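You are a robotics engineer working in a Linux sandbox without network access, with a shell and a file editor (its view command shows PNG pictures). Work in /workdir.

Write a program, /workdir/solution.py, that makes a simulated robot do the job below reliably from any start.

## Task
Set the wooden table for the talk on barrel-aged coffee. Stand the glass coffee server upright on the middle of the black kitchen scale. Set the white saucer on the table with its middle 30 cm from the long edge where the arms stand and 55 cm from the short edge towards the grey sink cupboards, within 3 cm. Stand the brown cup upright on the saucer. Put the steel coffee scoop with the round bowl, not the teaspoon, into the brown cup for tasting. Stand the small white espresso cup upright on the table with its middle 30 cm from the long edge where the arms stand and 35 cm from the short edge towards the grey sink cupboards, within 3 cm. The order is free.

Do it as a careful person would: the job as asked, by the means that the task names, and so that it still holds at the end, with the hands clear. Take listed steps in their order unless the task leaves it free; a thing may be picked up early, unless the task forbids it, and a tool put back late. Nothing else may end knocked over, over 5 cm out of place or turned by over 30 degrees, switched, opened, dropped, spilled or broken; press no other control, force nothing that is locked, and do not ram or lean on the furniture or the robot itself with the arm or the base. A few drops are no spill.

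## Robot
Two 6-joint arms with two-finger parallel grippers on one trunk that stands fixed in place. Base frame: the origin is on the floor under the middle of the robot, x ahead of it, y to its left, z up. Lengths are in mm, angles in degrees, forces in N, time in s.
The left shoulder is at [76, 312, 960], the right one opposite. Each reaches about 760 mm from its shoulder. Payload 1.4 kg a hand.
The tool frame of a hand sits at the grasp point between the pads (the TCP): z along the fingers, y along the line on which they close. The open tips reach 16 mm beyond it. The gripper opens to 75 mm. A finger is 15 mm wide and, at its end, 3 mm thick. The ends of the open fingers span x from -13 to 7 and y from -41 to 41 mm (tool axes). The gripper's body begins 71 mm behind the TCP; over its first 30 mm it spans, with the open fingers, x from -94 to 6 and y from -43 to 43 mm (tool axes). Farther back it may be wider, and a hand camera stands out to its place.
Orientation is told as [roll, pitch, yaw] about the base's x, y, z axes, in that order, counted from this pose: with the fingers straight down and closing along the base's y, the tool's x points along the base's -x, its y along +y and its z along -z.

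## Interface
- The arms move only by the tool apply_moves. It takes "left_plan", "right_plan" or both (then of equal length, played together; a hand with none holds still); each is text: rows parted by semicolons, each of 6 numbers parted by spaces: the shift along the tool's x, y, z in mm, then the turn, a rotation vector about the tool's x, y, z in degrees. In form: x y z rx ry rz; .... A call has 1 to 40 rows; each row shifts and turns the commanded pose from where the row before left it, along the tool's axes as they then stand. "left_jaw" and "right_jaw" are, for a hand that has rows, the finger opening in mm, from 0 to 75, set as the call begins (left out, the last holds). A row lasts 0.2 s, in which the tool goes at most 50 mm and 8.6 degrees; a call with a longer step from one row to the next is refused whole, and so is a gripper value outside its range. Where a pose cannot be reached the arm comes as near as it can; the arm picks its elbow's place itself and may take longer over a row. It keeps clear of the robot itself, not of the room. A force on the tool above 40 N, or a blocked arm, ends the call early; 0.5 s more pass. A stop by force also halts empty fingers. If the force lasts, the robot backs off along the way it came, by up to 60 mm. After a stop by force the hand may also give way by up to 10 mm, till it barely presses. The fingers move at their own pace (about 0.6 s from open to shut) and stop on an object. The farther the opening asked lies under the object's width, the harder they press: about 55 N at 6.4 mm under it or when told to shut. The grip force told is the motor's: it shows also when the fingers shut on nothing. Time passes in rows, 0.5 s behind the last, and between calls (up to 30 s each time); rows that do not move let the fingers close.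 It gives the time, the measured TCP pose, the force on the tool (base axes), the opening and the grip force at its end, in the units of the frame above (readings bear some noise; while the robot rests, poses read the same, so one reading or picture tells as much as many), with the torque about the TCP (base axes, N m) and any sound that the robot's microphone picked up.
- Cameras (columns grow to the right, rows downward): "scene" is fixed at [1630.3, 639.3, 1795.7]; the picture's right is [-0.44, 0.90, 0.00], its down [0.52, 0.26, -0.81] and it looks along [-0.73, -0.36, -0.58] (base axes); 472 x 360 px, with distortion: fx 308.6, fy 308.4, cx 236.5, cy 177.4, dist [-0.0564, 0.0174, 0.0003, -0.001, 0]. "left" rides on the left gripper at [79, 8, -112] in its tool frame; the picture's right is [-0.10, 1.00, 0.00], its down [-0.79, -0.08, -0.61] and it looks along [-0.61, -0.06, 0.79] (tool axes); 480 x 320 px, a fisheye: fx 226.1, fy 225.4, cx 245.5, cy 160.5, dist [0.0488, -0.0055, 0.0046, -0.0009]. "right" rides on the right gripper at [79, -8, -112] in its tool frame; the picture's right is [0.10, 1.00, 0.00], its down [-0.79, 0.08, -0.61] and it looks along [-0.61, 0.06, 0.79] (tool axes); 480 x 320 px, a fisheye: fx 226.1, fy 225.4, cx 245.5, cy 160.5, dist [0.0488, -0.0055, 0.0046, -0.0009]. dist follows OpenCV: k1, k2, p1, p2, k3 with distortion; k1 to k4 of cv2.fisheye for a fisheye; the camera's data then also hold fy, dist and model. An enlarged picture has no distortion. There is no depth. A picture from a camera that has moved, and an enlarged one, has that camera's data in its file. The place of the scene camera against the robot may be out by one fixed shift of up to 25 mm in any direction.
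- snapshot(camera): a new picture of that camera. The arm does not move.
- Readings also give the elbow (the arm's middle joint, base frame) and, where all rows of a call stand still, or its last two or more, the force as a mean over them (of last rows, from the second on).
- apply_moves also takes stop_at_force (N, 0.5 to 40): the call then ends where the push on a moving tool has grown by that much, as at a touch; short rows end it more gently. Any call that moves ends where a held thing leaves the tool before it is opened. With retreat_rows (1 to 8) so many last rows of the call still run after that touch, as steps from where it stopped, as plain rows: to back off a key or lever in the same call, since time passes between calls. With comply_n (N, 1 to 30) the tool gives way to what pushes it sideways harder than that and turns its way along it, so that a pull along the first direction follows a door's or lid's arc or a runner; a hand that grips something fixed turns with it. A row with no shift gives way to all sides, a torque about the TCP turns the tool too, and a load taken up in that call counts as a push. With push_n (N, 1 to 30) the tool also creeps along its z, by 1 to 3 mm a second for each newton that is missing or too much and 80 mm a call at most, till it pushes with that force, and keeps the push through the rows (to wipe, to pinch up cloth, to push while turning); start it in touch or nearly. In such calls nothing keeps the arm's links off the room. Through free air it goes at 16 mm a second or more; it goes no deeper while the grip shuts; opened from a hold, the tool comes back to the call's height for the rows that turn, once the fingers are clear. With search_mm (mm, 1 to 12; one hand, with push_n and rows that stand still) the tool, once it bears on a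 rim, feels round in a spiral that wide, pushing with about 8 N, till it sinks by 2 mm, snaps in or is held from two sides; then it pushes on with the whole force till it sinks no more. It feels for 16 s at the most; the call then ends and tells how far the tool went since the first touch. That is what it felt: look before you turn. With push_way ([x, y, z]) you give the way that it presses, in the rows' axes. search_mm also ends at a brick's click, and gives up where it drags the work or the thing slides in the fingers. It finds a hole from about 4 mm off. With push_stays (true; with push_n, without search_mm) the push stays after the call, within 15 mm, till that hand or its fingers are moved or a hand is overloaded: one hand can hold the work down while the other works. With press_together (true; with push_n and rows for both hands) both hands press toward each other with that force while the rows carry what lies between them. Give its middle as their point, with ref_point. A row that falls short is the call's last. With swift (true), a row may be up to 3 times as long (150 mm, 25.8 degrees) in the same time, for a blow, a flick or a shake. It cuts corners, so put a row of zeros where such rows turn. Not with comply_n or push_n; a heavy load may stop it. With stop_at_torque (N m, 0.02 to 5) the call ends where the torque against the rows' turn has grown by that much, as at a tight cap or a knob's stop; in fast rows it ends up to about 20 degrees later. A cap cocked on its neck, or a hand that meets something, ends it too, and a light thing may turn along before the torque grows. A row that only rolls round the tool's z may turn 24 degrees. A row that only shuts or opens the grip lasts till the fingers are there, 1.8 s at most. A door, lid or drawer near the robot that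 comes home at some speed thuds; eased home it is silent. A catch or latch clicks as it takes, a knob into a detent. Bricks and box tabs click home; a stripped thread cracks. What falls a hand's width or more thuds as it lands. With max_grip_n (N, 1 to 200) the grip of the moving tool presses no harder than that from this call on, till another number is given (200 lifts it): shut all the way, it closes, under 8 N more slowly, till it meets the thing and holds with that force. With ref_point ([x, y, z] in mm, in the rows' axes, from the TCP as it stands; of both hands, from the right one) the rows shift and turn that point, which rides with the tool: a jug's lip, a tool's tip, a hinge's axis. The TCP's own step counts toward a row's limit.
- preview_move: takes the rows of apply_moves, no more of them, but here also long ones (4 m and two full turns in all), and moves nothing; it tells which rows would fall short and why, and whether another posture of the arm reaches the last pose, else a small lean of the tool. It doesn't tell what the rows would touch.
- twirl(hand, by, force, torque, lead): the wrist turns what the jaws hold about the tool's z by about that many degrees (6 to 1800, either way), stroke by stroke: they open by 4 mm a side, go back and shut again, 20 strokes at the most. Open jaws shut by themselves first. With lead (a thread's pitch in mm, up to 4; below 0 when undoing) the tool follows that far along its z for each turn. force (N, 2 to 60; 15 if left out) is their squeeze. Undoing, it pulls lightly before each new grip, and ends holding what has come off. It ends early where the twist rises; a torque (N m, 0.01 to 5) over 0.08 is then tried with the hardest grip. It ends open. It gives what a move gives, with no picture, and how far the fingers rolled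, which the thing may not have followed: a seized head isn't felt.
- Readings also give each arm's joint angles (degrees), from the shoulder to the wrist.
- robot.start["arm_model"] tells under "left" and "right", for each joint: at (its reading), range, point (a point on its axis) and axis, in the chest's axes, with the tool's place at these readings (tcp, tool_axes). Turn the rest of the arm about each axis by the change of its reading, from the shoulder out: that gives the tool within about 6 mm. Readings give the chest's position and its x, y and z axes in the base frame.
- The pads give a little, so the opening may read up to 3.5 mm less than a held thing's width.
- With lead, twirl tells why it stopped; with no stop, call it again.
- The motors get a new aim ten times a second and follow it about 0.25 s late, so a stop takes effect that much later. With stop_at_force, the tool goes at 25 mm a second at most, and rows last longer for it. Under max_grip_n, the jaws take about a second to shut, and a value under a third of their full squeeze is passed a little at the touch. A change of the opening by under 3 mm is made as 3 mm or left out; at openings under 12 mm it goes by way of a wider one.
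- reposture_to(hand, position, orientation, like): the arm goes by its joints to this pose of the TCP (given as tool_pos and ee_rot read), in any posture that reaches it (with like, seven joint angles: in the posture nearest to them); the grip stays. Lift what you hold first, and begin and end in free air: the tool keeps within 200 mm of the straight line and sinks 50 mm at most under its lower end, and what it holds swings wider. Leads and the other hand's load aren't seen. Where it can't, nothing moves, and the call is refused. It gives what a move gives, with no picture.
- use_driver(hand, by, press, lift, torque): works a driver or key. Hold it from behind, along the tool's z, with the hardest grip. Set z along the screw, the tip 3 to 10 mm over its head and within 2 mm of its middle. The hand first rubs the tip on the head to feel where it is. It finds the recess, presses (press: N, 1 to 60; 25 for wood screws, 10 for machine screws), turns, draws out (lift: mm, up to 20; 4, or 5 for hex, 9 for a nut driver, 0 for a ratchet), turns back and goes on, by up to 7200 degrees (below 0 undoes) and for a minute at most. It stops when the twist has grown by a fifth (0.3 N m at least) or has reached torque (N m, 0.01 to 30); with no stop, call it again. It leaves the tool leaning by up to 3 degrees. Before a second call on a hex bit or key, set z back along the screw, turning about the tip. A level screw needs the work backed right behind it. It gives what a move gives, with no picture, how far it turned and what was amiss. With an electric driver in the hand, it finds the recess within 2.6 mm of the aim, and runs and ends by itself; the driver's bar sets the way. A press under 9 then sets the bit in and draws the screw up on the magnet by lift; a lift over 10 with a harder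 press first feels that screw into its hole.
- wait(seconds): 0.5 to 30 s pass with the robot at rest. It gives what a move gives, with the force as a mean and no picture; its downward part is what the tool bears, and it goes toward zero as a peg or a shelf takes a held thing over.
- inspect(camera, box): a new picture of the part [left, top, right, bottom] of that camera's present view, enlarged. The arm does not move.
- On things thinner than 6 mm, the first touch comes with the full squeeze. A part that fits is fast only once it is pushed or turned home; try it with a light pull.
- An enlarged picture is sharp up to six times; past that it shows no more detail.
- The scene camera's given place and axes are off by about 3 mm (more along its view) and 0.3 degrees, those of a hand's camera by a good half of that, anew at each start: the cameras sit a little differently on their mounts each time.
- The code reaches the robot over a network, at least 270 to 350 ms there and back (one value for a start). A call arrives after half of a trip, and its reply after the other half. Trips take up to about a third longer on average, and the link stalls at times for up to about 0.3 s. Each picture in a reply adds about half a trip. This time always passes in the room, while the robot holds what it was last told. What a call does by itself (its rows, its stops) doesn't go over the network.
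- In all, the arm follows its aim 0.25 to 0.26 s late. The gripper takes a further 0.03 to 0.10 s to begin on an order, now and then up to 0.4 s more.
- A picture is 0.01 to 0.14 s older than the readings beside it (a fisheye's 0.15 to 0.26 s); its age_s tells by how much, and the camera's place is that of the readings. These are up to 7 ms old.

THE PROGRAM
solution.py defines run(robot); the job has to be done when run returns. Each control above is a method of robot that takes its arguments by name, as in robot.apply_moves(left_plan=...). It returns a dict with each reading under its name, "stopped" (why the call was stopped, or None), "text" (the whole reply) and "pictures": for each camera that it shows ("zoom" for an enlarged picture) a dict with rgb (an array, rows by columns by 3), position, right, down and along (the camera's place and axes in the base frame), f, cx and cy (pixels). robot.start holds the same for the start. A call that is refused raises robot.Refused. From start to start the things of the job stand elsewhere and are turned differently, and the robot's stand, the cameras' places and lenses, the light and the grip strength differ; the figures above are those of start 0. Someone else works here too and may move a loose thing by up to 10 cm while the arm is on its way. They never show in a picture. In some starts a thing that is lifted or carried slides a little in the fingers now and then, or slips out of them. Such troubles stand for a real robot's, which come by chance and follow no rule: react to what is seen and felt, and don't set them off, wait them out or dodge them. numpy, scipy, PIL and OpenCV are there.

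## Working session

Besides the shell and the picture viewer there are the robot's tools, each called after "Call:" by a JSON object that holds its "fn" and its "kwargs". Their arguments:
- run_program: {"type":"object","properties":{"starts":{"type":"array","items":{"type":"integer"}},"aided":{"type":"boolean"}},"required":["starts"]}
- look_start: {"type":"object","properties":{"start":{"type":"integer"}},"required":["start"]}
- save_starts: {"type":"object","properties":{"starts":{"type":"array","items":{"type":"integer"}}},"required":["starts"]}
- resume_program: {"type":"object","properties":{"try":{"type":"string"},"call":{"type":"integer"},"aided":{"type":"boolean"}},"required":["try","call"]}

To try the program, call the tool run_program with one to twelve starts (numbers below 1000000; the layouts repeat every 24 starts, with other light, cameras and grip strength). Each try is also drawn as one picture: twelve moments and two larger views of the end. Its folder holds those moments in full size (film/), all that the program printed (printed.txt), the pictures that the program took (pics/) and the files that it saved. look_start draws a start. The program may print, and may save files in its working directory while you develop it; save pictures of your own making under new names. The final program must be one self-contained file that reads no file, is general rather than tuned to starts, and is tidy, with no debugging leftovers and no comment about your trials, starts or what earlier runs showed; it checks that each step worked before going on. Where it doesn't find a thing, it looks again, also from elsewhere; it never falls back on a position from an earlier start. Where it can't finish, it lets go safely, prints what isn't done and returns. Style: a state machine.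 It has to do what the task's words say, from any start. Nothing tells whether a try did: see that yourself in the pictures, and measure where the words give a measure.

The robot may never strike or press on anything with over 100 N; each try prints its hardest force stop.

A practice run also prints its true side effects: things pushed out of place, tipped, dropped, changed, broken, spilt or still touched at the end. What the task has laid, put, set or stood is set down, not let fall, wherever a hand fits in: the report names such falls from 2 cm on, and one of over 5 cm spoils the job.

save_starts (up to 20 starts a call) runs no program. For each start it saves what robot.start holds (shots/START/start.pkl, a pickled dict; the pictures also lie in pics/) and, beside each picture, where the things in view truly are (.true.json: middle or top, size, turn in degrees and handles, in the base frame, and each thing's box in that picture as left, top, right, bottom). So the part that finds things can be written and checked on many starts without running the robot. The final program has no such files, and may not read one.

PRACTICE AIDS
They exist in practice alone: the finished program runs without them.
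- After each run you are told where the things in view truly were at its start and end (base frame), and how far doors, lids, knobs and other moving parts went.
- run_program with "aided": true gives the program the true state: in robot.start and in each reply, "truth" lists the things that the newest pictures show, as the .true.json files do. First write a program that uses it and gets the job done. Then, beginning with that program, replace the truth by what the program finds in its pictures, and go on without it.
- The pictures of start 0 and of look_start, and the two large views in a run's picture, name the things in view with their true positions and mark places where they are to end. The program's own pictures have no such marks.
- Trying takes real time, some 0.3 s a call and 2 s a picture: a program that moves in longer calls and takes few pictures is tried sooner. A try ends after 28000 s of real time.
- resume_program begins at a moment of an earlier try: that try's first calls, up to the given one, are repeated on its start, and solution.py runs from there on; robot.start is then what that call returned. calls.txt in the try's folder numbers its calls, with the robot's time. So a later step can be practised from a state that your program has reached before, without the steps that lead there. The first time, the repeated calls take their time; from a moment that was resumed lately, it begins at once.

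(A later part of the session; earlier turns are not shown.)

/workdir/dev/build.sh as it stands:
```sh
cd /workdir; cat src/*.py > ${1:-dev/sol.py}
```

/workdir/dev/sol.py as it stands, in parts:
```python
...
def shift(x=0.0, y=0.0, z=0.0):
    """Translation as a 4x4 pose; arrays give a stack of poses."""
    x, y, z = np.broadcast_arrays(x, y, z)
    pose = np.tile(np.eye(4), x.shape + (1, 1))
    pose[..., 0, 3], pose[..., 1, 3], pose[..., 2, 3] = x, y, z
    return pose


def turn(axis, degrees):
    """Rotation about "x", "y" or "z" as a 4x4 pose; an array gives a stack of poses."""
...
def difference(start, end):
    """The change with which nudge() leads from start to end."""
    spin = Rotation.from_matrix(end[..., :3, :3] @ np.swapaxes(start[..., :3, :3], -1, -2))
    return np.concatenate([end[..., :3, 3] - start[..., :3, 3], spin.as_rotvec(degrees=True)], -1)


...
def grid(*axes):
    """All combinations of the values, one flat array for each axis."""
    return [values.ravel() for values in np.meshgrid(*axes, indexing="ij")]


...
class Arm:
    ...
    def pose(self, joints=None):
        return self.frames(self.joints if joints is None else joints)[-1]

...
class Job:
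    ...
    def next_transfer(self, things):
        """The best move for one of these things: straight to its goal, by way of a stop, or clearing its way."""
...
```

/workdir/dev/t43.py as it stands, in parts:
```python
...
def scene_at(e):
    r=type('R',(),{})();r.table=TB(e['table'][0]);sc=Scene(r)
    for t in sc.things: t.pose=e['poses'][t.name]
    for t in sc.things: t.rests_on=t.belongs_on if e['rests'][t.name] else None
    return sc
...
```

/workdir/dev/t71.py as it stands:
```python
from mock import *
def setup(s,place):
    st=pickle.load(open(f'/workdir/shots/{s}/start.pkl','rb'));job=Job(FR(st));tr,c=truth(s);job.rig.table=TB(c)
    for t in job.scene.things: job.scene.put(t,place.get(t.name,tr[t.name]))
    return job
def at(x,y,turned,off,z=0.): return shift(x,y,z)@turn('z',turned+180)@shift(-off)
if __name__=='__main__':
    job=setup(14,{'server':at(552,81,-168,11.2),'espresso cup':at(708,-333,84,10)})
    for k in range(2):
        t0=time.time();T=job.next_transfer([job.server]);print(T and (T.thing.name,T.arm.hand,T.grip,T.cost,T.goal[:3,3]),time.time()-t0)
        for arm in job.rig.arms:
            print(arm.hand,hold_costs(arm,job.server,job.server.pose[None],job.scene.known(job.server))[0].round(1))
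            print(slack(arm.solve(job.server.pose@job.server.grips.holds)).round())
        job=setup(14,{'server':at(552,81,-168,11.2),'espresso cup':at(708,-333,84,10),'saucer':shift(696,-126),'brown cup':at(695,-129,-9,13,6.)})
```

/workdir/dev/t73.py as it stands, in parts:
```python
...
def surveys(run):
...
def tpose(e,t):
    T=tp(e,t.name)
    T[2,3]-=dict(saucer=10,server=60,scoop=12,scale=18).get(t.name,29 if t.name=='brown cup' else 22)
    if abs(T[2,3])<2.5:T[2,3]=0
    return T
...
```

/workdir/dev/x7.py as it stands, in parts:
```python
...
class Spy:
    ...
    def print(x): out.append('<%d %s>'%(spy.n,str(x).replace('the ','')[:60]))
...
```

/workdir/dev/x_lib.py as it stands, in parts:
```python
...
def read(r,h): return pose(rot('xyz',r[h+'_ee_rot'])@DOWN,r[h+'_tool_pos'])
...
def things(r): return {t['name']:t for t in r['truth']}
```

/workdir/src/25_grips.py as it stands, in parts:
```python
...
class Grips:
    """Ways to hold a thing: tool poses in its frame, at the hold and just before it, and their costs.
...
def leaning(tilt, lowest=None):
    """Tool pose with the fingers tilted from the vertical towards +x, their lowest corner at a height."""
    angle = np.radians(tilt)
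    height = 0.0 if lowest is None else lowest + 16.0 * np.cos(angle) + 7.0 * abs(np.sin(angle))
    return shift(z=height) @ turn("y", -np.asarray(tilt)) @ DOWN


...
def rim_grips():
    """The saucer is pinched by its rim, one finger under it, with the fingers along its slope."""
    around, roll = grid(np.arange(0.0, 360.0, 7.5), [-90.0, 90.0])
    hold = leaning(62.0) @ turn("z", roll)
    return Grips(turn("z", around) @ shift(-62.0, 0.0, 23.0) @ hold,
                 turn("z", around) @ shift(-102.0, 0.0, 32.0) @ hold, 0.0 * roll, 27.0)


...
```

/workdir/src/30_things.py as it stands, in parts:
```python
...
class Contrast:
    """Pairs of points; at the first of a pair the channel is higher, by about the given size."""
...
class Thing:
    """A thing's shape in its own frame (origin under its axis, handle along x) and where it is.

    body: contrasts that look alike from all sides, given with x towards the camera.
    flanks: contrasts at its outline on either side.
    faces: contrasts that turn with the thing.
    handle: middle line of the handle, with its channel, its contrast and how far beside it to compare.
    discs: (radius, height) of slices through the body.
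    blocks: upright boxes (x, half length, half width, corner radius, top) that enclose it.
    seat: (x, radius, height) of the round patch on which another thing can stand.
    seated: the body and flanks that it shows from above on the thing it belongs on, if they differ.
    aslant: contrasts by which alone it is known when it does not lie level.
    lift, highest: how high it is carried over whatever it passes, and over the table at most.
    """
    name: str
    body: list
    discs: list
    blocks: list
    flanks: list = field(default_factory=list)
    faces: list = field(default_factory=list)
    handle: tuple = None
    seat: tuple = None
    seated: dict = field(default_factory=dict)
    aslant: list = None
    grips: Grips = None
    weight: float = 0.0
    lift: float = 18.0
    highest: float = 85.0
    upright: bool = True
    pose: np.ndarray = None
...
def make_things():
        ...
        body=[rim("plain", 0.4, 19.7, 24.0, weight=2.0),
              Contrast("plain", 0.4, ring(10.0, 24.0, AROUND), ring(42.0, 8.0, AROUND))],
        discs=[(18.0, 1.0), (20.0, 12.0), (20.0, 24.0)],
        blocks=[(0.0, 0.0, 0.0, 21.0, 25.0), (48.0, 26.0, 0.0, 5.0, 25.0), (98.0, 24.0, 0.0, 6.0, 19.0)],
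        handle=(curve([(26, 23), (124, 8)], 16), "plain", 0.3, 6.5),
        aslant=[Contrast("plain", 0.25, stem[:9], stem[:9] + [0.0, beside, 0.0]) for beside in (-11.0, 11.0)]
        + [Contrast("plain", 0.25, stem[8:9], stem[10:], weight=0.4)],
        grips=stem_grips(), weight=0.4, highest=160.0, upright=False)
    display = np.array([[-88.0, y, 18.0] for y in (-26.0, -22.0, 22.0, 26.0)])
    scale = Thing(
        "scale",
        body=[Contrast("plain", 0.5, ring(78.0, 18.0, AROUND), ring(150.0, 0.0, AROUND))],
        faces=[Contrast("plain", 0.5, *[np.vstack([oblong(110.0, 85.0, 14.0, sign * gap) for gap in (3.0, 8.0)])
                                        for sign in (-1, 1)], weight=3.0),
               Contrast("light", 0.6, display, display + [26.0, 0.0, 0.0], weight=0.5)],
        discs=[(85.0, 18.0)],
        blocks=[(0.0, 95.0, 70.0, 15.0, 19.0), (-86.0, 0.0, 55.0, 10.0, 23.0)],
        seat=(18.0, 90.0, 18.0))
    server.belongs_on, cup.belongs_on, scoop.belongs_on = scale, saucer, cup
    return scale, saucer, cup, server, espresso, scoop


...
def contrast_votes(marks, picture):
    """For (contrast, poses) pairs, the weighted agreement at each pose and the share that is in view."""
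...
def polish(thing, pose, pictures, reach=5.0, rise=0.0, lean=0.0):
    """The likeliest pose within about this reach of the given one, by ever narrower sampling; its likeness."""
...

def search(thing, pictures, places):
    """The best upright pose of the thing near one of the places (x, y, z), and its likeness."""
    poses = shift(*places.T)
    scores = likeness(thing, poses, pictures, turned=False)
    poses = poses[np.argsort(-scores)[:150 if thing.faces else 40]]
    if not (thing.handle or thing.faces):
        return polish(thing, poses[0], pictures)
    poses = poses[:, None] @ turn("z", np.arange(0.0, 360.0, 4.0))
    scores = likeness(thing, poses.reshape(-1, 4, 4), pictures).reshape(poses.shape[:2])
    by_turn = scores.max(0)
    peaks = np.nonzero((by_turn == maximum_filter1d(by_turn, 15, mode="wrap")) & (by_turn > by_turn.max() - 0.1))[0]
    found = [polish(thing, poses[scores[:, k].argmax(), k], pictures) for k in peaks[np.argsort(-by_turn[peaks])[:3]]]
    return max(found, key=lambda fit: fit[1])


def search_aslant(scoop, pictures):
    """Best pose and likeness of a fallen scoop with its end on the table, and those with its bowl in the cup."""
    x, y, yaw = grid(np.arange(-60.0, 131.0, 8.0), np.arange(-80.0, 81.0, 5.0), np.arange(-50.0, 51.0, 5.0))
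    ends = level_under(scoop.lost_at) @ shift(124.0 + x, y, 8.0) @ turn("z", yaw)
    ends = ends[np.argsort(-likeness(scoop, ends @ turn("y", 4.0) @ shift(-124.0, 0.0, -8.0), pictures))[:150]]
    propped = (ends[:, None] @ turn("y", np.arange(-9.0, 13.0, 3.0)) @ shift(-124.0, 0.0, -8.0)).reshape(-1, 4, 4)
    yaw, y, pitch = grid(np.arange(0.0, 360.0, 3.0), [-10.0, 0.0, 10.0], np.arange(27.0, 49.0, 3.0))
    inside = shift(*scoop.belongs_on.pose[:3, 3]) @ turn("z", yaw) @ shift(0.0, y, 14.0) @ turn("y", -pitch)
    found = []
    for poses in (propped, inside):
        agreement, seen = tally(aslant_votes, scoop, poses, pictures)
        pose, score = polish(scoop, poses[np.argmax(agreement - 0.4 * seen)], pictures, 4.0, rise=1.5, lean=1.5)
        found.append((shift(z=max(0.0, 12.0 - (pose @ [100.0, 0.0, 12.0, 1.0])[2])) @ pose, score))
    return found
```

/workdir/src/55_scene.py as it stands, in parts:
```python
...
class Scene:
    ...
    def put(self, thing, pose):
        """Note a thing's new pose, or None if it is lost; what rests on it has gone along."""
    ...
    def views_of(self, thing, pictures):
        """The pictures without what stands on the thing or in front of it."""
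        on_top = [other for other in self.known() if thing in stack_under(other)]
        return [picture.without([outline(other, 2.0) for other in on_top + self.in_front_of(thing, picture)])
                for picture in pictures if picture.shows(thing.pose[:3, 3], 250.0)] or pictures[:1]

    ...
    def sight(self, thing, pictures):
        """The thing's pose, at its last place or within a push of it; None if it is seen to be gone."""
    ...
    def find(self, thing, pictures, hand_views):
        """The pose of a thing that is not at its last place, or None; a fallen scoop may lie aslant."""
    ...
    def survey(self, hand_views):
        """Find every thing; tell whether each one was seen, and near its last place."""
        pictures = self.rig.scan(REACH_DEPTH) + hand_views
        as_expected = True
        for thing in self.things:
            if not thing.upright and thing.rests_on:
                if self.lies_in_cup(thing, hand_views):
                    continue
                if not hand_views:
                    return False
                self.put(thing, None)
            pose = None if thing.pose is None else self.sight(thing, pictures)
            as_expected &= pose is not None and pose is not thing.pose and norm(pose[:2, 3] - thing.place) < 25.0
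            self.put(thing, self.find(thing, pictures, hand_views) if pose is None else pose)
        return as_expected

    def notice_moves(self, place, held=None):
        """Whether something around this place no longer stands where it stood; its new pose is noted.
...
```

```bash
cd /workdir; cat src/10_arm.py src/40_rig.py; sed -n 118,132p src/60_job.py; cat dev/mock.py
```

```text
# ---------------------------------------------------------------- the arms

UPPER_ARM, FOREARM, FOREARM_RISE, WRIST = 264.0, 245.0, 60.0, 74.0
TOOL_OFFSET = np.array([44.0, 0.0, 166.3])
JOINT_LOW = np.array([-147.0, -87.0, -70.0, -87.0, -87.0, -117.0])
JOINT_HIGH = np.array([147.0, 117.0, 84.0, 87.0, 87.0, 117.0])
STIFFNESS = np.array([80.0, 100.0, 90.0, 10.0, 10.0, 10.0])
ERROR_SPREAD = np.array([1.0, 1.0, 1.0, 3.0, 3.0, 4.0, 15.0, 15.0, 5.0])
NO_LOAD = np.zeros(4)


def link_frames(side, joints):
    """Frames of shoulder, elbow, wrist pitch, wrist yaw and tool; side is 1 left, -1 right."""
    q = np.moveaxis(joints, -1, 0)
    shoulder = shift(60.0, 300.0 * side, 960.0 - TABLE_HEIGHT) @ turn("z", q[0]) @ shift(20.0) @ turn("y", q[1])
    elbow = shoulder @ shift(z=UPPER_ARM) @ turn("y", q[2])
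    pitch = elbow @ shift(FOREARM, 0.0, FOREARM_RISE) @ turn("y", q[3])
    yaw = pitch @ shift(WRIST) @ turn("z", q[4])
    tool = yaw @ turn("x", q[5]) @ turn("y", 90.0) @ shift(*TOOL_OFFSET)
    return shoulder, elbow, pitch, yaw, tool


def solve_joints(side, tool):
    """Joint angles for tool poses; the elbow is stretched where the arm is too short."""
    wrist = tool[..., :3, 3] - tool[..., :3, :3] @ TOOL_OFFSET - [60.0, 300.0 * side, 960.0 - TABLE_HEIGHT]
    swing = heading(wrist)
    rest = turn("z", -swing) @ tool @ turn("y", -90.0)
    pitch = np.arctan2(-rest[..., 2, 0], rest[..., 0, 0])
    yaw = np.arcsin(np.clip(rest[..., 1, 0], -1.0, 1.0))
    roll = np.arctan2(-rest[..., 1, 2], rest[..., 1, 1])
    out = norm(wrist[..., :2]) - 20.0 - WRIST * np.cos(pitch)
    up = wrist[..., 2] + WRIST * np.sin(pitch)
    span, lower = np.hypot(out, up), np.hypot(FOREARM, FOREARM_RISE)
    bend = np.arccos(np.minimum((UPPER_ARM ** 2 + span ** 2 - lower ** 2) / (2 * UPPER_ARM * span), 1.0))
    lean = np.arctan2(out, up) - bend
    climb = np.arctan2(up - UPPER_ARM * np.cos(lean), out - UPPER_ARM * np.sin(lean))
    slope = np.arctan2(FOREARM_RISE, FOREARM) - climb
    return np.stack([swing, *np.degrees([lean, slope - lean, pitch - slope, yaw, roll])], -1)


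def gripper_parts(gap):
    """Points on the edges of the two fingers and of the gripper's body, in the tool frame."""
    sections = ((-8.0, 7.0), 3.5, 17.0), ((-90.0, 7.0), 24.0, -58.0), ((-90.0, 7.0), 24.0, -71.0)
    finger = np.array([(x, gap / 2 + y, z) for xs, thickness, z in sections for x in xs for y in (0.0, thickness)])
    body = np.stack(grid([-94.0, 6.0], [-50.0, 50.0], [-62.0, -125.0]), -1)
    return [np.linspace(corners[:, None], corners[None], 8).reshape(-1, 3)
            for corners in (finger, finger * [1, -1, 1], body)]


class Arm:
    """One arm: its readings, its commanded pose, and how its true pose differs from the readings."""

    def __init__(self, robot, hand):
        self.hand = hand
        self.side = 1.0 if hand == "left" else -1.0
        self.take_readings(robot.start)
        self.start_afresh()
        self.mount = np.linalg.inv(self.read_pose) @ camera_pose(robot.start["pictures"][hand])
        self.error = np.zeros(9)
        self.sightings = []
        self.sags_far = False

    def start_afresh(self):
        """Take the measured pose for the commanded one."""
        self.command, self.aim = self.read_pose, self.joints
        self.bias, self.load = np.zeros(6), NO_LOAD

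    def take_readings(self, reply):
        roll, pitch, yaw = reply[f"{self.hand}_ee_rot"]
        place = np.array(reply[f"{self.hand}_tool_pos"]) - [0.0, 0.0, TABLE_HEIGHT]
        self.read_pose = shift(*place) @ turn("z", yaw) @ turn("y", pitch) @ turn("x", roll) @ DOWN
        self.readings = list(reply[f"{self.hand}_joint angles"])
        q, side = self.readings, self.side
        self.joints = np.array([-side * q[0], q[1], q[3] - 90.0, q[4], side * (q[5] - 90.0), -side * q[6]])
        self.gap = reply[f"{self.hand}_finger_gap"]

    def joints_of(self, shot):
        """The joint readings that belong to a picture of the hand camera."""
        return solve_joints(self.side, camera_pose(shot) @ np.linalg.inv(self.mount))

    def frames(self, joints, error=None):
        """True link frames at these joint readings."""
        error = self.error if error is None else error
        return [shift(*error[6:]) @ frame for frame in link_frames(self.side, joints + error[:6])]

    def pose(self, joints=None):
        return self.frames(self.joints if joints is None else joints)[-1]

    def solve(self, pose):
        """Joint readings at which the tool truly has this pose."""
        return solve_joints(self.side, shift(*-self.error[6:]) @ pose) - self.error[:6]

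    def solve_near(self, pose, most_lean=9.0):
        """Like solve, but the tool leans forward where the wrist cannot bend further down."""
        joints, leaned, lean = self.solve(pose), np.array(pose), 0.0
        for _ in range(3):
            lean = np.clip(lean + 0.8 * (joints[..., 3] - JOINT_HIGH[3] + 3.0), 0.0, most_lean)
            if not np.any(lean):
                break
            swing = joints[..., 0]
            leaned[..., :3, :3] = (turn("z", swing) @ turn("y", -lean) @ turn("z", -swing) @ pose)[..., :3, :3]
            joints = self.solve(leaned)
        return joints

    def learn(self, joints, camera, spread):
        """Fit the joint and base errors to all measured poses of the hand camera, trusting outliers less."""
        floor = np.diag(np.array([1.0, 1.0, 1.0, 0.2, 0.2, 0.2]) ** 2)
        self.sightings.append((joints, camera, np.linalg.inv(4.0 * spread + floor)))
        joints, cameras, sureness = (np.array(values) for values in zip(*self.sightings))
        for tolerance in (1000.0, 100.0, 30.0, 10.0, 10.0, 10.0):
            poses = [self.frames(joints, self.error + step)[-1] @ self.mount
                     for step in np.vstack([np.zeros(9), 0.1 * np.eye(9)])]
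            slope = np.stack([difference(poses[0], moved) for moved in poses[1:]], -1) / 0.1
            miss = difference(poses[0], cameras)
            weight = 1.0 / (1.0 + np.einsum("ni,nij,nj->n", miss, sureness, miss) / tolerance)
            trusted = np.einsum("n,nik,nij->nkj", weight, slope, sureness)
            self.error = self.error + np.linalg.solve(
                np.einsum("nkj,njl->kl", trusted, slope) + np.diag(ERROR_SPREAD ** -2.0),
                np.einsum("nkj,nj->k", trusted, miss) - self.error / ERROR_SPREAD ** 2)

    def sag(self, joints, loads):
        """What the joints give under loads: weight times its centre (x, y, z, 1) in the tool frame."""
        heights = link_frames(self.side, joints[:, None] + 0.1 * np.vstack([np.zeros(6), np.eye(6)]))[-1][..., 2, :]
        energy = np.einsum("nki,ni->nk", heights, loads) / 1000.0
        return np.degrees((energy[:, 1:] - energy[:, :1]) / np.radians(0.1) / STIFFNESS)

    def command_rows(self, path):
        """Rows for apply_moves through these joint angles; the commanded pose moves on to their end."""
        rows = []
        for pose in link_frames(self.side, path)[-1]:
            step = np.round(difference(np.eye(4), np.linalg.inv(self.command) @ pose), 2)
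            rows.append(" ".join(f"{value:.2f}" for value in step))
            self.command = self.command @ nudge(np.eye(4), step)
        return ";".join(rows)


def pace(side, waypoints, step):
    """Joint angles for each row along the waypoints, at most step mm apart, easing in and out."""
    knots = np.arange(len(waypoints))
    fine = np.linspace(0, knots[-1], 24 * knots[-1] + 1)
    joints = np.stack([np.interp(fine, knots, values) for values in waypoints.T], -1)
    poses = link_frames(side, joints)[-1]
    change = difference(poses[:-1], poses[1:])
    length = np.r_[0.0, np.cumsum(np.maximum(norm(change[:, :3]), 5.7 * norm(change[:, 3:])) + 1e-6)]
    speeds = np.ones(1)
    while speeds.sum() * step < length[-1]:
        count = np.arange(len(speeds) + 1)
        speeds = np.minimum(1.0, 0.4 * (1 + np.minimum(count, count[::-1])))
    along = np.cumsum(speeds) / speeds.sum() * length[-1]
    return np.stack([np.interp(along, length, values) for values in joints.T], -1)


# ---------------------------------------------------------------- the robot's controls

HEAVY = 4.0


class Interrupted(Exception):
    """A move was stopped, or a check on the way failed."""


class Rig:
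    """Moves the arms and takes pictures whose poses are known in the table frame."""

    def __init__(self, robot):
        self.robot = robot
        self.arms = [Arm(robot, hand) for hand in HANDS]
        self.overview = None
        self.table = None

    def take_readings(self, reply):
        for arm in self.arms:
            arm.take_readings(reply)

    def move(self, arm, path, step=44.0, jaw=None, bias=None, load=None):
        """Take an arm through a list of joint angles; a new bias or load is blended in on the way."""
        waypoints = np.vstack([arm.aim, path])
        biases = np.linspace(arm.bias, arm.bias if bias is None else bias, len(waypoints))
        loads = np.linspace(arm.load, arm.load if load is None else load, len(waypoints))
        commanded = np.clip(waypoints + biases + arm.sag(waypoints, loads), JOINT_LOW, JOINT_HIGH)
        commanded[0] = solve_joints(arm.side, arm.command)
        rows = pace(arm.side, commanded, step)
        arm.aim, arm.bias, arm.load = waypoints[-1], biases[-1], loads[-1]
        heavy = arm.load[3] > HEAVY
        try:
            stopped = self.step_through(arm, rows[::-2][::-1]) if heavy and arm.sags_far else self.play(arm, rows, jaw)
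            if heavy and "blocked" in (stopped or "") and norm((arm.pose() - arm.pose(arm.aim))[:2, 3]) < 35.0:
                print(f"the {arm.hand} arm sags far under its load")
                arm.sags_far = True
                stopped = self.step_through(arm, np.linspace(arm.joints, rows[-1], 5)[1:])
        except self.robot.Refused as refusal:
            stopped = refusal
        if stopped or abs(arm.joints - arm.aim).max() > 15.0:
            self.halt(arm, stopped or f"the {arm.hand} arm fell short")

    def play(self, arm, rows, jaw):
        """Run through rows of joint angles in one go; tell why that was stopped, if it was."""
        options = {} if jaw is None else {f"{arm.hand}_jaw": float(jaw)}
        for first in range(0, len(rows), 40):
            options[f"{arm.hand}_plan"] = arm.command_rows(rows[first:first + 40])
            reply = self.robot.apply_moves(**options)
            self.take_readings(reply)
            if reply["stopped"] or "out of reach" in reply["text"]:
                return reply["stopped"] or f"the {arm.hand} arm cannot reach its aim"
        return None

    def step_through(self, arm, rows):
        """Like play, but pose by pose: for an arm whose mere sag under a heavy load reads as a block."""
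        for pose in link_frames(arm.side, rows)[-1]:
            arm.command = pose
            angles = Rotation.from_matrix((pose @ DOWN)[:3, :3]).as_euler("xyz", degrees=True)
            reply = self.robot.reposture_to(hand=arm.hand, position=(pose[:3, 3] + [0.0, 0.0, TABLE_HEIGHT]).tolist(),
                                            orientation=angles.tolist(), like=arm.readings)
            self.take_readings(reply)
            if reply["stopped"]:
                return reply["stopped"]
        return None

    def halt(self, arm, reason):
        """Make the pose where a move broke off the commanded one, and report the trouble."""
        arm.start_afresh()
        with contextlib.suppress(self.robot.Refused):
            self.step_through(arm, arm.joints[None])
        raise Interrupted(reason)

    def settle(self, arm, rounds=3):
        """Add to the command until the soft arm stands where it was sent."""
        for _ in range(rounds):
            miss = difference(arm.pose(), arm.pose(arm.aim))
            if norm(miss[:3]) < 1.5 and norm(miss[3:]) < 1.0:
                return
            self.move(arm, [arm.aim], step=15.0, bias=np.clip(arm.bias + 0.8 * (arm.aim - arm.joints), -6.0, 6.0))

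    def glide(self, arm, pose, step, most_lean=9.0, **options):
        """Take the tool along a straight line from where it was last sent to this pose."""
        start = arm.pose(arm.aim)
        line = nudge(start, np.linspace(0.2, 1.0, 5)[:, None] * difference(start, pose))
        self.move(arm, arm.solve_near(line, most_lean), step, **options)

    def jaws(self, arm, opening):
        """Open or shut the fingers and give them time to get there."""
        self.move(arm, [arm.aim], jaw=opening)
        self.move(arm, [arm.aim])

    def find_table(self):
        """Fit the scene camera to the table and map the grain."""
        shot = self.robot.snapshot(camera="scene")["pictures"]["scene"]
        self.overview = Picture(shot, camera_pose(shot))
        self.table = Table(self.overview)
        pictures = self.scan(800.0)
        self.table.fit_edges([self.overview] + pictures)
        self.table.start_map()
        for picture in pictures:
            self.table.add_to_map(picture)

    def enlarge(self, low, high):
        """An enlarged scene picture of the box between two pixels, with the arms left out."""
        height, width = self.overview.visible.shape
        size = np.minimum(np.ceil(high - low), [width, height])
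        low = np.clip(np.floor(low), 0, [width, height] - size)
        reply = self.robot.inspect(camera="scene", box=[int(value) for value in (*low, *(low + size))])
        return Picture(reply["pictures"]["zoom"], self.table.camera).without(
            [body for arm in self.arms for body in arm_outlines(arm)])

    def close_up(self, place, reach=110.0):
        """An enlarged scene picture of what stands around this place."""
        corners = np.stack(grid([-reach, reach], [-reach, reach], [0.0, 130.0]), -1) + [*place, 0.0]
        pixels = self.overview.project(corners, self.table.camera)
        return self.enlarge(pixels.min(0), pixels.max(0))

    def scan(self, depth):
        """Enlarged scene pictures that cover the table up to this far from the arms' edge."""
        x, y = grid(np.arange(-30.0, depth, 30.0), np.arange(-30.0, TABLE_SIZE[1] + 31.0, 30.0))
        pixels = self.overview.project(np.stack([x + self.table.corner[0], y + self.table.corner[1], 0 * x], -1))
        height, width = self.overview.visible.shape
        pixels = pixels[((pixels > 0) & (pixels < [width, height])).all(1)]
        size = np.array([width, height]) * np.clip(self.overview.shot["f"] / 1100.0, 0.2, 0.34)
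        pictures = []
        while len(pixels) > 6:
            top = pixels[:, 1].min()
            low = np.array([pixels[pixels[:, 1] < top + size[1] - 12, 0].min(), top]) - 4
            pictures.append(self.enlarge(low, low + size))
            pixels = pixels[~((pixels > low) & (pixels < low + size - 8)).all(1)]
        return pictures

    def look(self, arm):
        """A picture of the hand camera, with the hand itself left out."""
        return self.hand_picture(arm, self.robot.snapshot(camera=arm.hand)["pictures"][arm.hand])

    @staticmethod
    def hand_picture(arm, shot):
        tool = arm.pose(arm.joints_of(shot))
        return Picture(shot, tool @ arm.mount).without([(apply(tool, part), 0.0) for part in gripper_parts(arm.gap)])

    def calibrate(self, arm, picture):
        """Correct what is known of the arm's true pose by the grain in a picture of its camera."""
        fit = self.table.locate(picture)
        if fit is not None:
            arm.learn(arm.joints_of(picture.shot), *fit)


    def goals_for(self, thing, others):
        """The thing's goal poses that are clear of the others, and their costs."""
        base = thing.belongs_on
        goals, costs = leaning_in(base) if thing is self.scoop else standing_at(self.goal_point(thing))
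        beside = [other for other in others
                  if other.rests_on is not thing and (base is None or other not in (base, base.rests_on))]
        costs = costs + shortfall(clearance(carry_balls(goals, thing_balls(thing)), beside), 10.0, 40.0)
        if thing is self.scoop:
            costs = costs + 2.0 * (footprint_room(thing, run_up(goals), beside) < 15.0).mean(0)
        return goals[np.isfinite(costs)], costs[np.isfinite(costs)]

    def plan(self, planner, thing, *without):
        others = self.scene.obstacles(thing, *without)
        return planner(self.rig.arms, self.rig.table, thing, *self.goals_for(thing, others), others, thing.belongs_on)

from t9 import *
import sol
class FR:
    class Refused(Exception):pass
    def __init__(s,st):
        s.start=st;s.rep=dict(st);s.cmd={h:Arm(s,h).read_pose for h in HANDS};s.calls=0;s.low=0
    def apply_moves(s,**k):
        s.calls+=1
        for h,side in zip(HANDS,(1.,-1.)):
            if h+'_plan' in k:
                rows=k[h+'_plan'].split(';');assert len(rows)<=40
                for r in rows:
                    v=np.array(r.split(),float);assert norm(v[:3])<=50 and norm(v[3:])<=8.6,v
                    s.cmd[h]=s.cmd[h]@nudge(np.eye(4),v);q=solve_joints(side,s.cmd[h])
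                    assert (q>JOINT_LOW-1.2).all() and (q<JOINT_HIGH+1.2).all(),q
                T=s.cmd[h];s.rep[h+'_tool_pos']=T[:3,3]+[0,0,900];s.rep[h+'_ee_rot']=Rotation.from_matrix((T@DOWN)[:3,:3]).as_euler('xyz',degrees=True)
                s.rep[h+'_joint angles']=[-side*q[0],q[1],0,q[2]+90,q[3],90+side*q[4],-side*q[5]]
                if h+'_jaw' in k: s.rep[h+'_finger_gap']=max(5.,k[h+'_jaw'])
        return dict(s.rep,stopped=None,text='')
def dry(s,seed=None,mode=''):
    st=pickle.load(open(f'/workdir/shots/{s}/start.pkl','rb'));fr=FR(st);job=Job(fr);rig=job.rig;sc=job.scene;tr,c=truth(s);out=[]
    rng=np.random.default_rng(seed);sol.STIFFNESS=np.full(6,1e6)
    def ft(): rig.table=TB(c)
    rig.find_table=ft;rig.scan=lambda d:[];rig.look=lambda a:type('P',(),dict(shot=0));rig.close_up=lambda *a:None;rig.calibrate=lambda *a:None
    def survey(p):
        for t in sc.things:
            if t.pose is None: sc.put(t,tr[t.name])
        return True
    sc.survey=survey;sc.views_of=lambda *a:[];sol.polish=lambda t,p,*a,**k:(p,1.);job.before_the_hand=lambda:job.transfer.thing.pose
    victim=None if seed is None else sc.things[rng.integers(1,6)] if mode=='pick' else sc.things[rng.integers(0,3)];left=[victim]
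    def moves(place,held=None):
        T=job.transfer
        if left[0] and (held is None and T.thing is victim if mode=='pick' else held is not None and held.belongs_on is victim and norm(held.place-victim.place)<rng.uniform(60,300)):
            t=victim.rests_on or victim if mode!='pick' else victim
            for _ in range(200):
                a=rng.uniform(0,7);P=shift(*rng.uniform(40,100)*np.array([np.cos(a),np.sin(a)]))@t.pose;b=carry_balls(P,thing_balls(t))
                if clearance(b,[o for o in sc.known(t,held) if t not in stack_under(o)])>15 and rig.table.margin(b).min()>10: break
            else: return {}
            left[0]=None;sc.put(t,P);out.append('!'+t.name[:3]);return {t:P}
        return {}
    sc.notice_moves=moves;ch=job.choose;rr=job.turn_back;job.has_slipped=lambda:False
    def choose():
        r=ch();T=job.transfer
        if T: out.append('%s%s/%s%d(%.1f,h%.0f)'%(T.thing.name[:3],'' if (T.goal[2,3]>3 if T.thing.belongs_on else norm(T.goal[:3,3]-job.goal_point(T.thing))<1) else '*',T.arm.hand[0],T.grip,T.cost,T.way[:,2,3].max()))
        return r
    def reroute():
        r=rr();out.append('BACK%d'%len(job.transfer.way));return r
    job.choose=choose;job.turn_back=reroute;t0=time.time();job.run()
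    print(s,seed,'OK ' if not job.open_tasks() else 'FAIL',' '.join(out),'%.0fs'%(time.time()-t0),flush=True);return job
if __name__=='__main__':
    mode=sys.argv[1]
    for a in sys.argv[2:]:
        dry(int(a)%24,None if mode=='none' else int(a),mode)
```

```bash
cd /workdir; python3 - <<'E'
import re
def sub(f,a,b):
    s=open(f).read();assert s.count(a)==1,(f,a,s.count(a));open(f,'w').write(s.replace(a,b))
sub('src/25_grips.py','''    """The saucer is pinched by its rim, one finger under it, with the fingers along its slope."""
    around, roll = grid(np.arange(0.0, 360.0, 7.5), [-90.0, 90.0])
    hold = leaning(62.0) @ turn("z", roll)
    return Grips(turn("z", around) @ shift(-62.0, 0.0, 23.0) @ hold,
                 turn("z", around) @ shift(-102.0, 0.0, 32.0) @ hold, 0.0 * roll, 27.0)
''','''    """The saucer is pinched by its rim, one finger under it; a flatter, shallower pinch reaches farther."""
    around, roll, flat = grid(np.arange(0.0, 360.0, 7.5), [-90.0, 90.0], [0.0, 1.0])
    hold = shift(-62.0 - 11.0 * flat, 0.0, 23.0 + 3.0 * flat) @ leaning(62.0 + 10.0 * flat) @ turn("z", roll)
    return Grips(turn("z", around) @ hold, turn("z", around) @ shift(-40.0, 0.0, 9.0) @ hold, 4.0 * flat, 27.0)
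''')
sub('src/30_things.py','''    faces: contrasts that turn with the thing.
''','''    faces: contrasts that turn with the thing.
    ends: contrasts that tell its one end from the other, where the faces do not.
''')
sub('src/30_things.py','''    faces: list = field(default_factory=list)
''','''    faces: list = field(default_factory=list)
    ends: list = None
''')
sub('src/30_things.py','''    display = np.array([[-88.0, y, 18.0] for y in (-26.0, -22.0, 22.0, 26.0)])
''','''    display = np.stack(grid([-81.0, -93.0], [-25.0, -20.0, 20.0, 25.0], [18.0]), -1)
    logo = np.stack(grid([90.0], np.arange(-16.0, 17.0, 4.0), [18.0]), -1)
''')
sub('src/30_things.py','''                                        for sign in (-1, 1)], weight=3.0),
               Contrast("light", 0.6, display, display + [26.0, 0.0, 0.0], weight=0.5)],
''','''                                        for sign in (-1, 1)])],
        ends=[Contrast("light", 1.0, display, display + beside) for beside in ([26.0, 0.0, 0.0], display * [0, 0.8, 0])]
        + [Contrast("light", 1.0, logo, logo + [beside, 0.0, 0.0]) for beside in (-9.0, 9.0)],
''')
sub('src/30_things.py','''def search_aslant(scoop, pictures):''','''def right_way_round(thing, pictures):
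    """The thing's pose, reversed if its ends say so; all views count alike, as glare may hide an end in the best."""
    poses = thing.pose @ turn("z", np.array([0.0, 180.0]))
    as_it_is, reverse = sum(contrast_votes([(end, poses) for end in thing.ends], picture)[0] for picture in pictures)
    return poses[int(reverse > as_it_is + 0.2)]


def search_aslant(scoop, pictures):''')
sub('src/55_scene.py','''            self.put(thing, self.find(thing, pictures, hand_views) if pose is None else pose)
''','''            self.put(thing, self.find(thing, pictures, hand_views) if pose is None else pose)
            if thing.ends and thing.pose is not None:
                self.put(thing, right_way_round(thing, self.views_of(thing, pictures)))
''')
E
cat src/*.py | awk 'length>120'; cd dev; bash build.sh; cat > t89.py <<'E'
from t73 import *
runs=[r.split('/')[-2] for r in sorted(glob.glob('/workdir/runs/0[2-9]*/log.pkl')) if int(r.split('/')[-2][:3])>=27]
for run in runs[int(sys.argv[1])::2]:
    s=run
    for k,(S,pics,hv,E) in enumerate(surveys(run)):
        sc=scene_at(E);t=sc.things[0];T=tpose(S,t)
        if k==0:
            for o in sc.things:o.pose=None
            P,score=sc.search(t,pics+hv);t.pose=P;t.pose=right_way_round(t,sc.views_of(t,pics+hv));s+=' %.2f %s |'%(score,difference(T,t.pose)[[0,1,5]].round())
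        else:
            t.pose=polish(t,T,sc.views_of(t,pics+hv))[0];poses=t.pose@turn('z',np.array([0.,180.]))
            a,b=sum(contrast_votes([(e,poses) for e in t.ends],p)[0] for p in sc.views_of(t,pics+hv));s+=' %.1f'%(a-b)
    print(s,flush=True)
E
(timeout 550 python3 t89.py 0 > /tmp/a0.txt 2>&1 & timeout 550 python3 t89.py 1 > /tmp/a1.txt 2>&1; wait); sort /tmp/a0.txt /tmp/a1.txt
```

```text
027_start68 1.22 [-2. -2. -0.] | 3.8 2.6 2.5 2.3 2.3
027_start69 1.19 [-1.  2. -0.] | 3.0 0.7 0.9 0.9 0.5 1.9 1.9
027_start70 1.11 [0. 1. 0.] | 1.5 1.0 0.9 1.0 0.9
027_start71 1.08 [-2. -1. -0.] | 2.8 2.8 1.8 1.8 1.8 1.8
027_start72 1.18 [0. 0. 0.] | 3.4 1.7 1.7 1.8 1.9
027_start73 1.23 [-2. -1. -0.] | 5.4 3.7 3.7 3.6 3.6
027_start74 1.14 [-1. -2. -0.] | 0.8 0.4 0.4 0.4 0.5
027_start75 1.20 [-1.  2. -0.] | 2.9 2.9 1.9 1.2 1.1 1.2
027_start76 1.02 [-0.  1.  0.] | 1.3 1.1 1.1 1.1 1.1
027_start77 1.16 [-2. -1.  0.] | 5.0 5.4 3.7 3.7 3.8 2.9
027_start78 1.23 [-2.  4. -0.] | 5.6 4.4 4.2 3.9 4.4
027_start79 1.19 [-1.  1. -0.] | 6.2 3.4 3.4 3.4 4.4 3.4 3.4 4.7 3.3 3.3
036_start83 1.18 [-1.  5. -0.] | 1.6 1.6 1.6 1.7 1.9 1.2 1.5 1.2 1.4 1.2 1.4 1.4 1.5
036_start86 1.22 [-1.  0.  0.] | 3.8 5.8 2.2 2.2 2.1 2.2 2.2
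036_start91 1.16 [-0.  1.  0.] | 3.5 3.9 2.0 1.5 1.6 1.7 1.9
038_start86 1.22 [-1.  0. -0.] | 5.3 5.0 3.7 4.7 5.2 4.6 4.5 3.7 2.4
039_start104 1.14 [ 0.  1. -0.] | 1.3 3.1 2.9 1.1 1.0 1.0 1.0
039_start105 1.12 [-0.  3. -0.] | 1.2 1.2 0.7 0.7 0.7 1.7 0.9
039_start106 1.16 [-1.  2.  0.] | 2.7 1.7 1.6 1.6 1.6
039_start107 1.22 [-0.  2.  0.] | 1.1 1.1 1.1 1.3 1.3 1.6 1.2 1.5
039_start108 1.00 [ 1.  2. -0.] | 0.9 0.9 -0.1 0.1 0.1 0.6
039_start109 1.00 [-1.  0. -1.] | 1.1 0.9 0.9 1.3 0.8 0.6
039_start110 1.13 [-3.  0.  0.] | 0.8 2.0 0.7 0.7 1.2 0.7 0.7 0.7
039_start111 1.23 [-3. -0.  0.] | 5.6 4.0 4.0 4.0 4.0
039_start112 1.16 [-1.  2.  0.] | 0.9 0.9 1.0 0.9 1.0 1.2
039_start113 1.14 [-2.  3.  0.] | 0.9 0.9 0.9 0.9 0.9 1.8 1.3 1.2 0.5 0.5 0.5
039_start114 1.22 [-2. -1.  0.] | 4.1 4.1 2.0 2.1 1.9 2.5 2.1 2.0
039_start92 1.16 [-1. -2. -0.] | 1.0 0.6 0.6 0.6 0.6
040_start12 1.04 [ 1.  2. -0.] | 0.7 0.8 0.6
040_start14 1.21 [-2.  1. -0.] | 4.5 4.4 4.5
040_start18 1.19 [-1.  2.  0.] | 2.0 2.0 2.0
040_start3 1.14 [-0.  1.  0.] | 1.3 1.3 2.7
040_start9 1.07 [-0.  1.  0.] | 1.4 1.4 1.2
043_start127 1.18 [ 3. -2. -0.] | 1.1 0.5 1.8 0.6 0.6 0.5 0.6 0.5
043_start130 1.13 [1. 1. 0.] | 2.0 0.4 0.4 0.4 0.4 0.4
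```

```bash
cd /workdir; python3 - <<'E'
def sub(f,a,b):
    s=open(f).read();assert s.count(a)==1,(f,a,s.count(a));open(f,'w').write(s.replace(a,b))
sub('src/55_scene.py','''            if thing.ends and thing.pose is not None:
                self.put(thing, right_way_round(thing, self.views_of(thing, pictures)))
''','')
sub('src/30_things.py','''def right_way_round(thing, pictures):
    """The thing's pose, reversed if its ends say so; all views count alike, as glare may hide an end in the best."""
    poses = thing.pose @ turn("z", np.array([0.0, 180.0]))
    as_it_is, reverse = sum(contrast_votes([(end, poses) for end in thing.ends], picture)[0] for picture in pictures)
    return poses[int(reverse > as_it_is + 0.2)]


''','')
sub('src/30_things.py','''def search(thing, pictures, places):''','''def right_way_round(thing, pose, pictures):
    """The pose or its reverse, by the thing's ends; all views count alike, as glare may spoil the sharpest."""
    poses = pose @ turn("z", np.array([0.0, 180.0]))
    votes = sum(contrast_votes([(end, poses) for end in thing.ends], picture)[0] for picture in pictures)
    as_before = 0.0 if thing.pose is None else poses[:, :3, 0] @ thing.pose[:3, 0]
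    return poses[np.argmax(votes + 0.15 * as_before)]


def search(thing, pictures, places):''')
sub('src/30_things.py','''    return max(found, key=lambda fit: fit[1])
''','''    pose, score = max(found, key=lambda fit: fit[1])
    return right_way_round(thing, pose, pictures) if thing.ends else pose, score
''')
E
cat src/*.py | awk 'length>120'; cd dev; bash build.sh; cat > t89.py <<'E'
from t73 import *
runs=[r.split('/')[-2] for r in sorted(glob.glob('/workdir/runs/0[2-9]*/log.pkl')) if int(r.split('/')[-2][:3])>=25]
for run in runs[int(sys.argv[1])::2]:
    s=run
    for k,(S,pics,hv,E) in enumerate(surveys(run)):
        sc=scene_at(E);t=sc.things[0];T=tpose(S,t)
        if k==0:
            for o in sc.things:o.pose=None
            P,score=sc.search(t,pics+hv);s+=' %.2f %s |'%(score,difference(T,P)[[0,1,5]].round())
        last=S,pics,hv,E
    S,pics,hv,E=last;sc=scene_at(E);t=sc.things[0];T=tpose(S,t);t.pose=shift(20,-8)@T
    P=sc.sight(t,pics+hv);s+=' moved: %s'%(None if P is None else difference(T,P)[[0,1,5]].round())
    print(s,flush=True)
E
(timeout 550 python3 t89.py 0 > /tmp/a0.txt 2>&1 & timeout 550 python3 t89.py 1 > /tmp/a1.txt 2>&1; wait); sort /tmp/a0.txt /tmp/a1.txt | paste - - 
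```

```text
025_start0 1.15 [-3. -1.  0.] | moved: [-3. -1.  0.]	025_start1 1.06 [-1.  2.  0.] | moved: [3. 1. 1.]
025_start10 1.18 [-1.  2. -0.] | moved: [3. 1. 1.]	025_start13 1.02 [-2. -0.  0.] | moved: [ 2. -1.  0.]
025_start15 1.23 [-2.  0.  0.] | moved: [ 1. -3. -1.]	025_start17 1.13 [-3. -1.  0.] | moved: [ 5. -1. -0.]
025_start19 1.10 [ 0.  1. -0.] | moved: [ 3.  1. -0.]	025_start2 1.12 [-0.  2.  0.] | moved: [2. 2. 0.]
025_start4 0.97 [-0.  2.  1.] | moved: [ 3.  1. -0.]	025_start5 0.94 [ 1.  1. -0.] | moved: [ 5. -1.  1.]
025_start6 1.17 [-1.  1. -0.] | moved: [ 8. -1.  1.]	025_start8 1.20 [-2. -0. -0.] | moved: [-2.  0.  0.]
026_start0 1.15 [-3. -1.  0.] | moved: [-3. -1. -0.]	026_start1 1.07 [-1.  2.  0.] | moved: [ 2.  1. -0.]
026_start11 1.12 [-0. -0. -0.] | moved: [ 5. -0.  1.]	026_start12 1.04 [ 1.  2. -0.] | moved: [ 4.  2. -0.]
026_start14 1.21 [-2.  1.  0.] | moved: [-2.  2. -0.]	026_start2 1.12 [-0.  2.  0.] | moved: [ 2.  2. -1.]
026_start20 1.24 [-3. -1. -0.] | moved: [-3. -1.  0.]	026_start3 1.14 [ 0.  1. -0.] | moved: [2. 0. 0.]
026_start5 0.94 [ 1.  1. -0.] | moved: [ 5.  1. -0.]	026_start6 1.17 [-1.  1. -0.] | moved: [-1.  0. -0.]
026_start7 1.15 [ 0.  2. -1.] | moved: [ 4.  1. -1.]	026_start9 1.06 [-1.  1.  0.] | moved: [ 2. -0.  1.]
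027_start68 1.22 [-2. -2. -0.] | moved: [-2. -2. -0.]	027_start69 1.19 [-1.  2. -0.] | moved: [2. 2. 0.]
027_start70 1.11 [0. 1. 0.] | moved: [ 2. -2. -0.]	027_start71 1.08 [-2. -1. -0.] | moved: [-3. -1.  0.]
027_start72 1.18 [0. 0. 0.] | moved: [ 3. -0. -1.]	027_start73 1.23 [-2. -1. -0.] | moved: [-2. -1.  0.]
027_start74 1.14 [-1. -2. -0.] | moved: [ 2. -2.  0.]	027_start75 1.20 [-1.  2. -0.] | moved: [ 2.  1. -1.]
027_start76 1.02 [-0.  1.  0.] | moved: [ 2.  1. -0.]	027_start77 1.16 [-2. -1.  0.] | moved: [-1. -3.  0.]
027_start78 1.23 [-2.  4. -0.] | moved: [0. 2. 1.]	027_start79 1.19 [-1.  1. -0.] | moved: [ 1.  0. -0.]
036_start83 1.18 [-1.  5. -0.] | moved: [ 2.  6. -1.]	036_start86 1.22 [-1.  0.  0.] | moved: [ 5. -1.  1.]
036_start91 1.16 [-0.  1.  0.] | moved: [ 2. -0. -1.]	038_start86 1.22 [-1.  0. -0.] | moved: [ 5. -0.  1.]
039_start104 1.14 [ 0.  1. -0.] | moved: [ 3. -1. -1.]	039_start105 1.12 [-0.  3. -0.] | moved: [-0.  2.  1.]
039_start106 1.16 [-1.  2.  0.] | moved: [ 1. -0.  1.]	039_start107 1.22 [-0.  2.  0.] | moved: [-0.  2.  0.]
039_start108 1.00 [ 1.  2. -0.] | moved: [ 3.  1. -1.]	039_start109 1.00 [-1.  0. -1.] | moved: [ 3.  0. -1.]
039_start110 1.13 [-3.  0.  0.] | moved: [-2.  0.  0.]	039_start111 1.23 [-3. -0.  0.] | moved: [-3. -0.  0.]
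039_start112 1.16 [-1.  2.  0.] | moved: [2. 1. 1.]	039_start113 1.14 [-2.  3.  0.] | moved: [-2.  3.  0.]
039_start114 1.22 [-2. -1.  0.] | moved: [-2. -2.  0.]	039_start92 1.16 [-1. -2. -0.] | moved: [ 0. -4. -1.]
040_start12 1.04 [ 1.  2. -0.] | moved: [4. 1. 0.]	040_start14 1.21 [-2.  1. -0.] | moved: [2. 1. 0.]
040_start18 1.19 [-1.  2.  0.] | moved: [2. 1. 0.]	040_start3 1.14 [-0.  1.  0.] | moved: [2. 0. 0.]
040_start9 1.07 [-0.  1.  0.] | moved: [ 2. -0.  0.]	043_start127 1.18 [ 3. -2. -0.] | moved: [ 3. -4. -1.]
043_start130 1.13 [1. 1. 0.] | moved: [20. -8.  0.]	
```

```bash
cd /workdir/dev; cat > t90.py <<'E'
from t71 import *
import time
for s,xy in ((127%24,(846,-82)),(127%24,(860,-90)),(127%24,(870,-90)),(127%24,(880,-120))):
    job=setup(s,{'saucer':shift(*xy)});t0=time.time();T=job.next_transfer([job.saucer])
    print(xy,np.hypot(xy[0]-60,xy[1]+300).round(),T and (T.thing.name,T.arm.hand,T.grip,round(T.cost,1),T.goal[:3,3].round()),'%.1fs'%(time.time()-t0))
E
python3 t90.py; (python3 mock.py none 0 1 2 3 4 5 6 7 8 9 10 11 > /tmp/a0.txt 2>&1 & python3 mock.py none 12 13 14 15 16 17 18 19 20 21 22 23 > /tmp/a1.txt 2>&1; wait); cat /tmp/a0.txt /tmp/a1.txt; cat x9.py mk.sh
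```

```text
(846, -82) 816.0 ('server', 'right', np.int64(9), np.float64(6.1), array([510., 275.,   0.])) 2.1s
(860, -90) 827.0 ('server', 'right', np.int64(9), np.float64(6.5), array([510., 275.,   0.])) 2.0s
(870, -90) 837.0 None 0.9s
(880, -120) 840.0 None 0.9s
0 None OK  esp/l146(0.0,h13) ser/l21(2.1,h42) sau/l76(0.5,h17) bro/l104(0.2,h39) sco/l10(0.6,h94) 9s
1 None OK  esp/r57(0.0,h13) ser/l11(1.1,h43) sau/l18(0.1,h17) bro/r93(0.2,h39) sco/l1(2.1,h103) 11s
2 None OK  esp/r3(0.0,h13) ser/l9(1.5,h42) sau/l84(0.6,h17) bro/l134(0.2,h39) sco/l19(2.5,h99) 10s
3 None OK  esp/r33(0.0,h13) ser*/l6(1.6,h0) ser/l19(1.3,h46) sau/l18(0.0,h17) bro/l143(0.4,h39) sco/l3(1.9,h101) 6s
4 None OK  esp/r21(0.0,h13) ser/l19(1.4,h43) sau/l182(0.3,h17) bro/r88(0.3,h39) sco/l0(1.1,h101) 11s
5 None OK  esp/r147(0.0,h13) ser/l9(1.9,h43) sau/l10(0.1,h17) bro/l173(0.4,h39) sco/l3(1.5,h101) 8s
6 None OK  esp/r183(0.0,h13) ser/l11(1.0,h42) sau/l166(0.0,h17) bro/l185(0.4,h39) sco/l0(0.9,h99) 10s
7 None OK  esp/r107(0.2,h13) ser/l15(2.3,h42) sau/r48(0.3,h20) bro/r35(0.4,h39) sco*/l7(1.1,h17) sco/r10(1.0,h99) 10s
8 None OK  esp/r69(0.0,h13) ser/r7(2.4,h42) sau/l142(0.1,h17) bro/r99(0.2,h39) sco/l9(1.6,h103) 9s
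9 None OK  esp/r81(0.0,h13) ser*/l6(1.6,h0) ser/l19(1.0,h43) sau/l20(0.2,h17) bro/r142(0.3,h39) sco/l2(1.4,h101) 7s
10 None OK  esp/r57(0.0,h13) ser/l11(1.0,h42) sau/l58(0.1,h17) bro/r64(0.3,h39) sco/l2(2.9,h101) 9s
11 None OK  esp/r111(0.0,h13) sau/l10(0.1,h17) bro/l68(0.2,h39) ser/l11(0.9,h42) sco*/l4(0.7,h23) sco/l1(0.8,h96) 13s
12 None OK  esp/r28(0.1,h13) ser*/l4(1.4,h0) ser/l19(1.1,h42) sau/l114(0.0,h17) bro/l148(0.3,h39) sco/l10(1.0,h99) 8s
13 None OK  esp/r142(0.1,h13) ser/l19(1.2,h43) sau/l100(0.2,h17) bro/l136(0.3,h39) sco/l10(0.9,h99) 12s
14 None OK  esp/r136(0.1,h13) ser/l9(1.4,h42) sau/l131(5.4,h17) bro/r23(0.4,h39) sco/l2(1.5,h103) 11s
15 None OK  esp/r134(0.0,h13) ser/l11(1.1,h42) sau/l188(0.1,h17) bro/l177(0.2,h39) sco/l10(1.0,h99) 10s
16 None OK  esp/r57(0.0,h13) ser*/r19(1.2,h29) ser/l19(1.0,h42) sau/l180(0.0,h17) bro/r94(0.3,h39) sco/r9(0.8,h99) 10s
17 None OK  esp/r3(0.0,h13) ser/l14(3.3,h42) sau/l168(0.1,h17) bro/l44(0.2,h39) sco/l25(4.5,h101) 6s
18 None OK  esp/r195(0.0,h13) ser*/l5(1.3,h0) ser/l11(1.2,h42) sau/l124(0.5,h17) bro/l8(0.2,h39) sco*/l5(0.6,h19) sco/l1(0.8,h96) 11s
19 None OK  esp/r2(0.0,h13) ser/l19(1.1,h42) sau/l180(0.0,h17) bro/r3(0.2,h39) sco/l1(1.4,h101) 11s
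20 None OK  esp/r153(0.0,h13) ser/l11(1.4,h45) sau/l136(0.2,h17) bro/l65(0.4,h39) sco/l3(1.5,h101) 9s
21 None OK  esp/r129(0.0,h13) ser/l19(1.0,h42) sau/l6(0.2,h17) bro/l95(0.4,h39) sco/l0(0.9,h99) 8s
22 None OK  esp/r45(0.0,h13) ser/l19(1.2,h46) sau/l0(0.2,h17) bro/l65(0.4,h39) sco/l0(0.9,h99) 8s
23 None OK  esp/r74(0.0,h13) ser*/r1(1.5,h0) ser/l19(1.2,h43) sau/l2(0.1,h17) bro/r86(0.2,h39) sco/l3(1.5,h101) 6s

def _choose(self):
    spy=self.rig.robot;t=spy.truth.get('coffee server',{});self.k=getattr(self,'k',0)+1
    P=self.server.pose
    print('S %s %s %s est %.0f'%(t.get('centre'),t.get('yaw'),t.get('tilt'),wrap(heading(P[:2,0])+180)))
    self.looks=MOST_LOOKS
    return State.SPIN_SERVER if self.k<=3 else State.DONE
Job.choose=_choose
cd /workdir; bash dev/build.sh; cat src/*.py dev/x7.py > solution.py; python3 -c "import solution"
```

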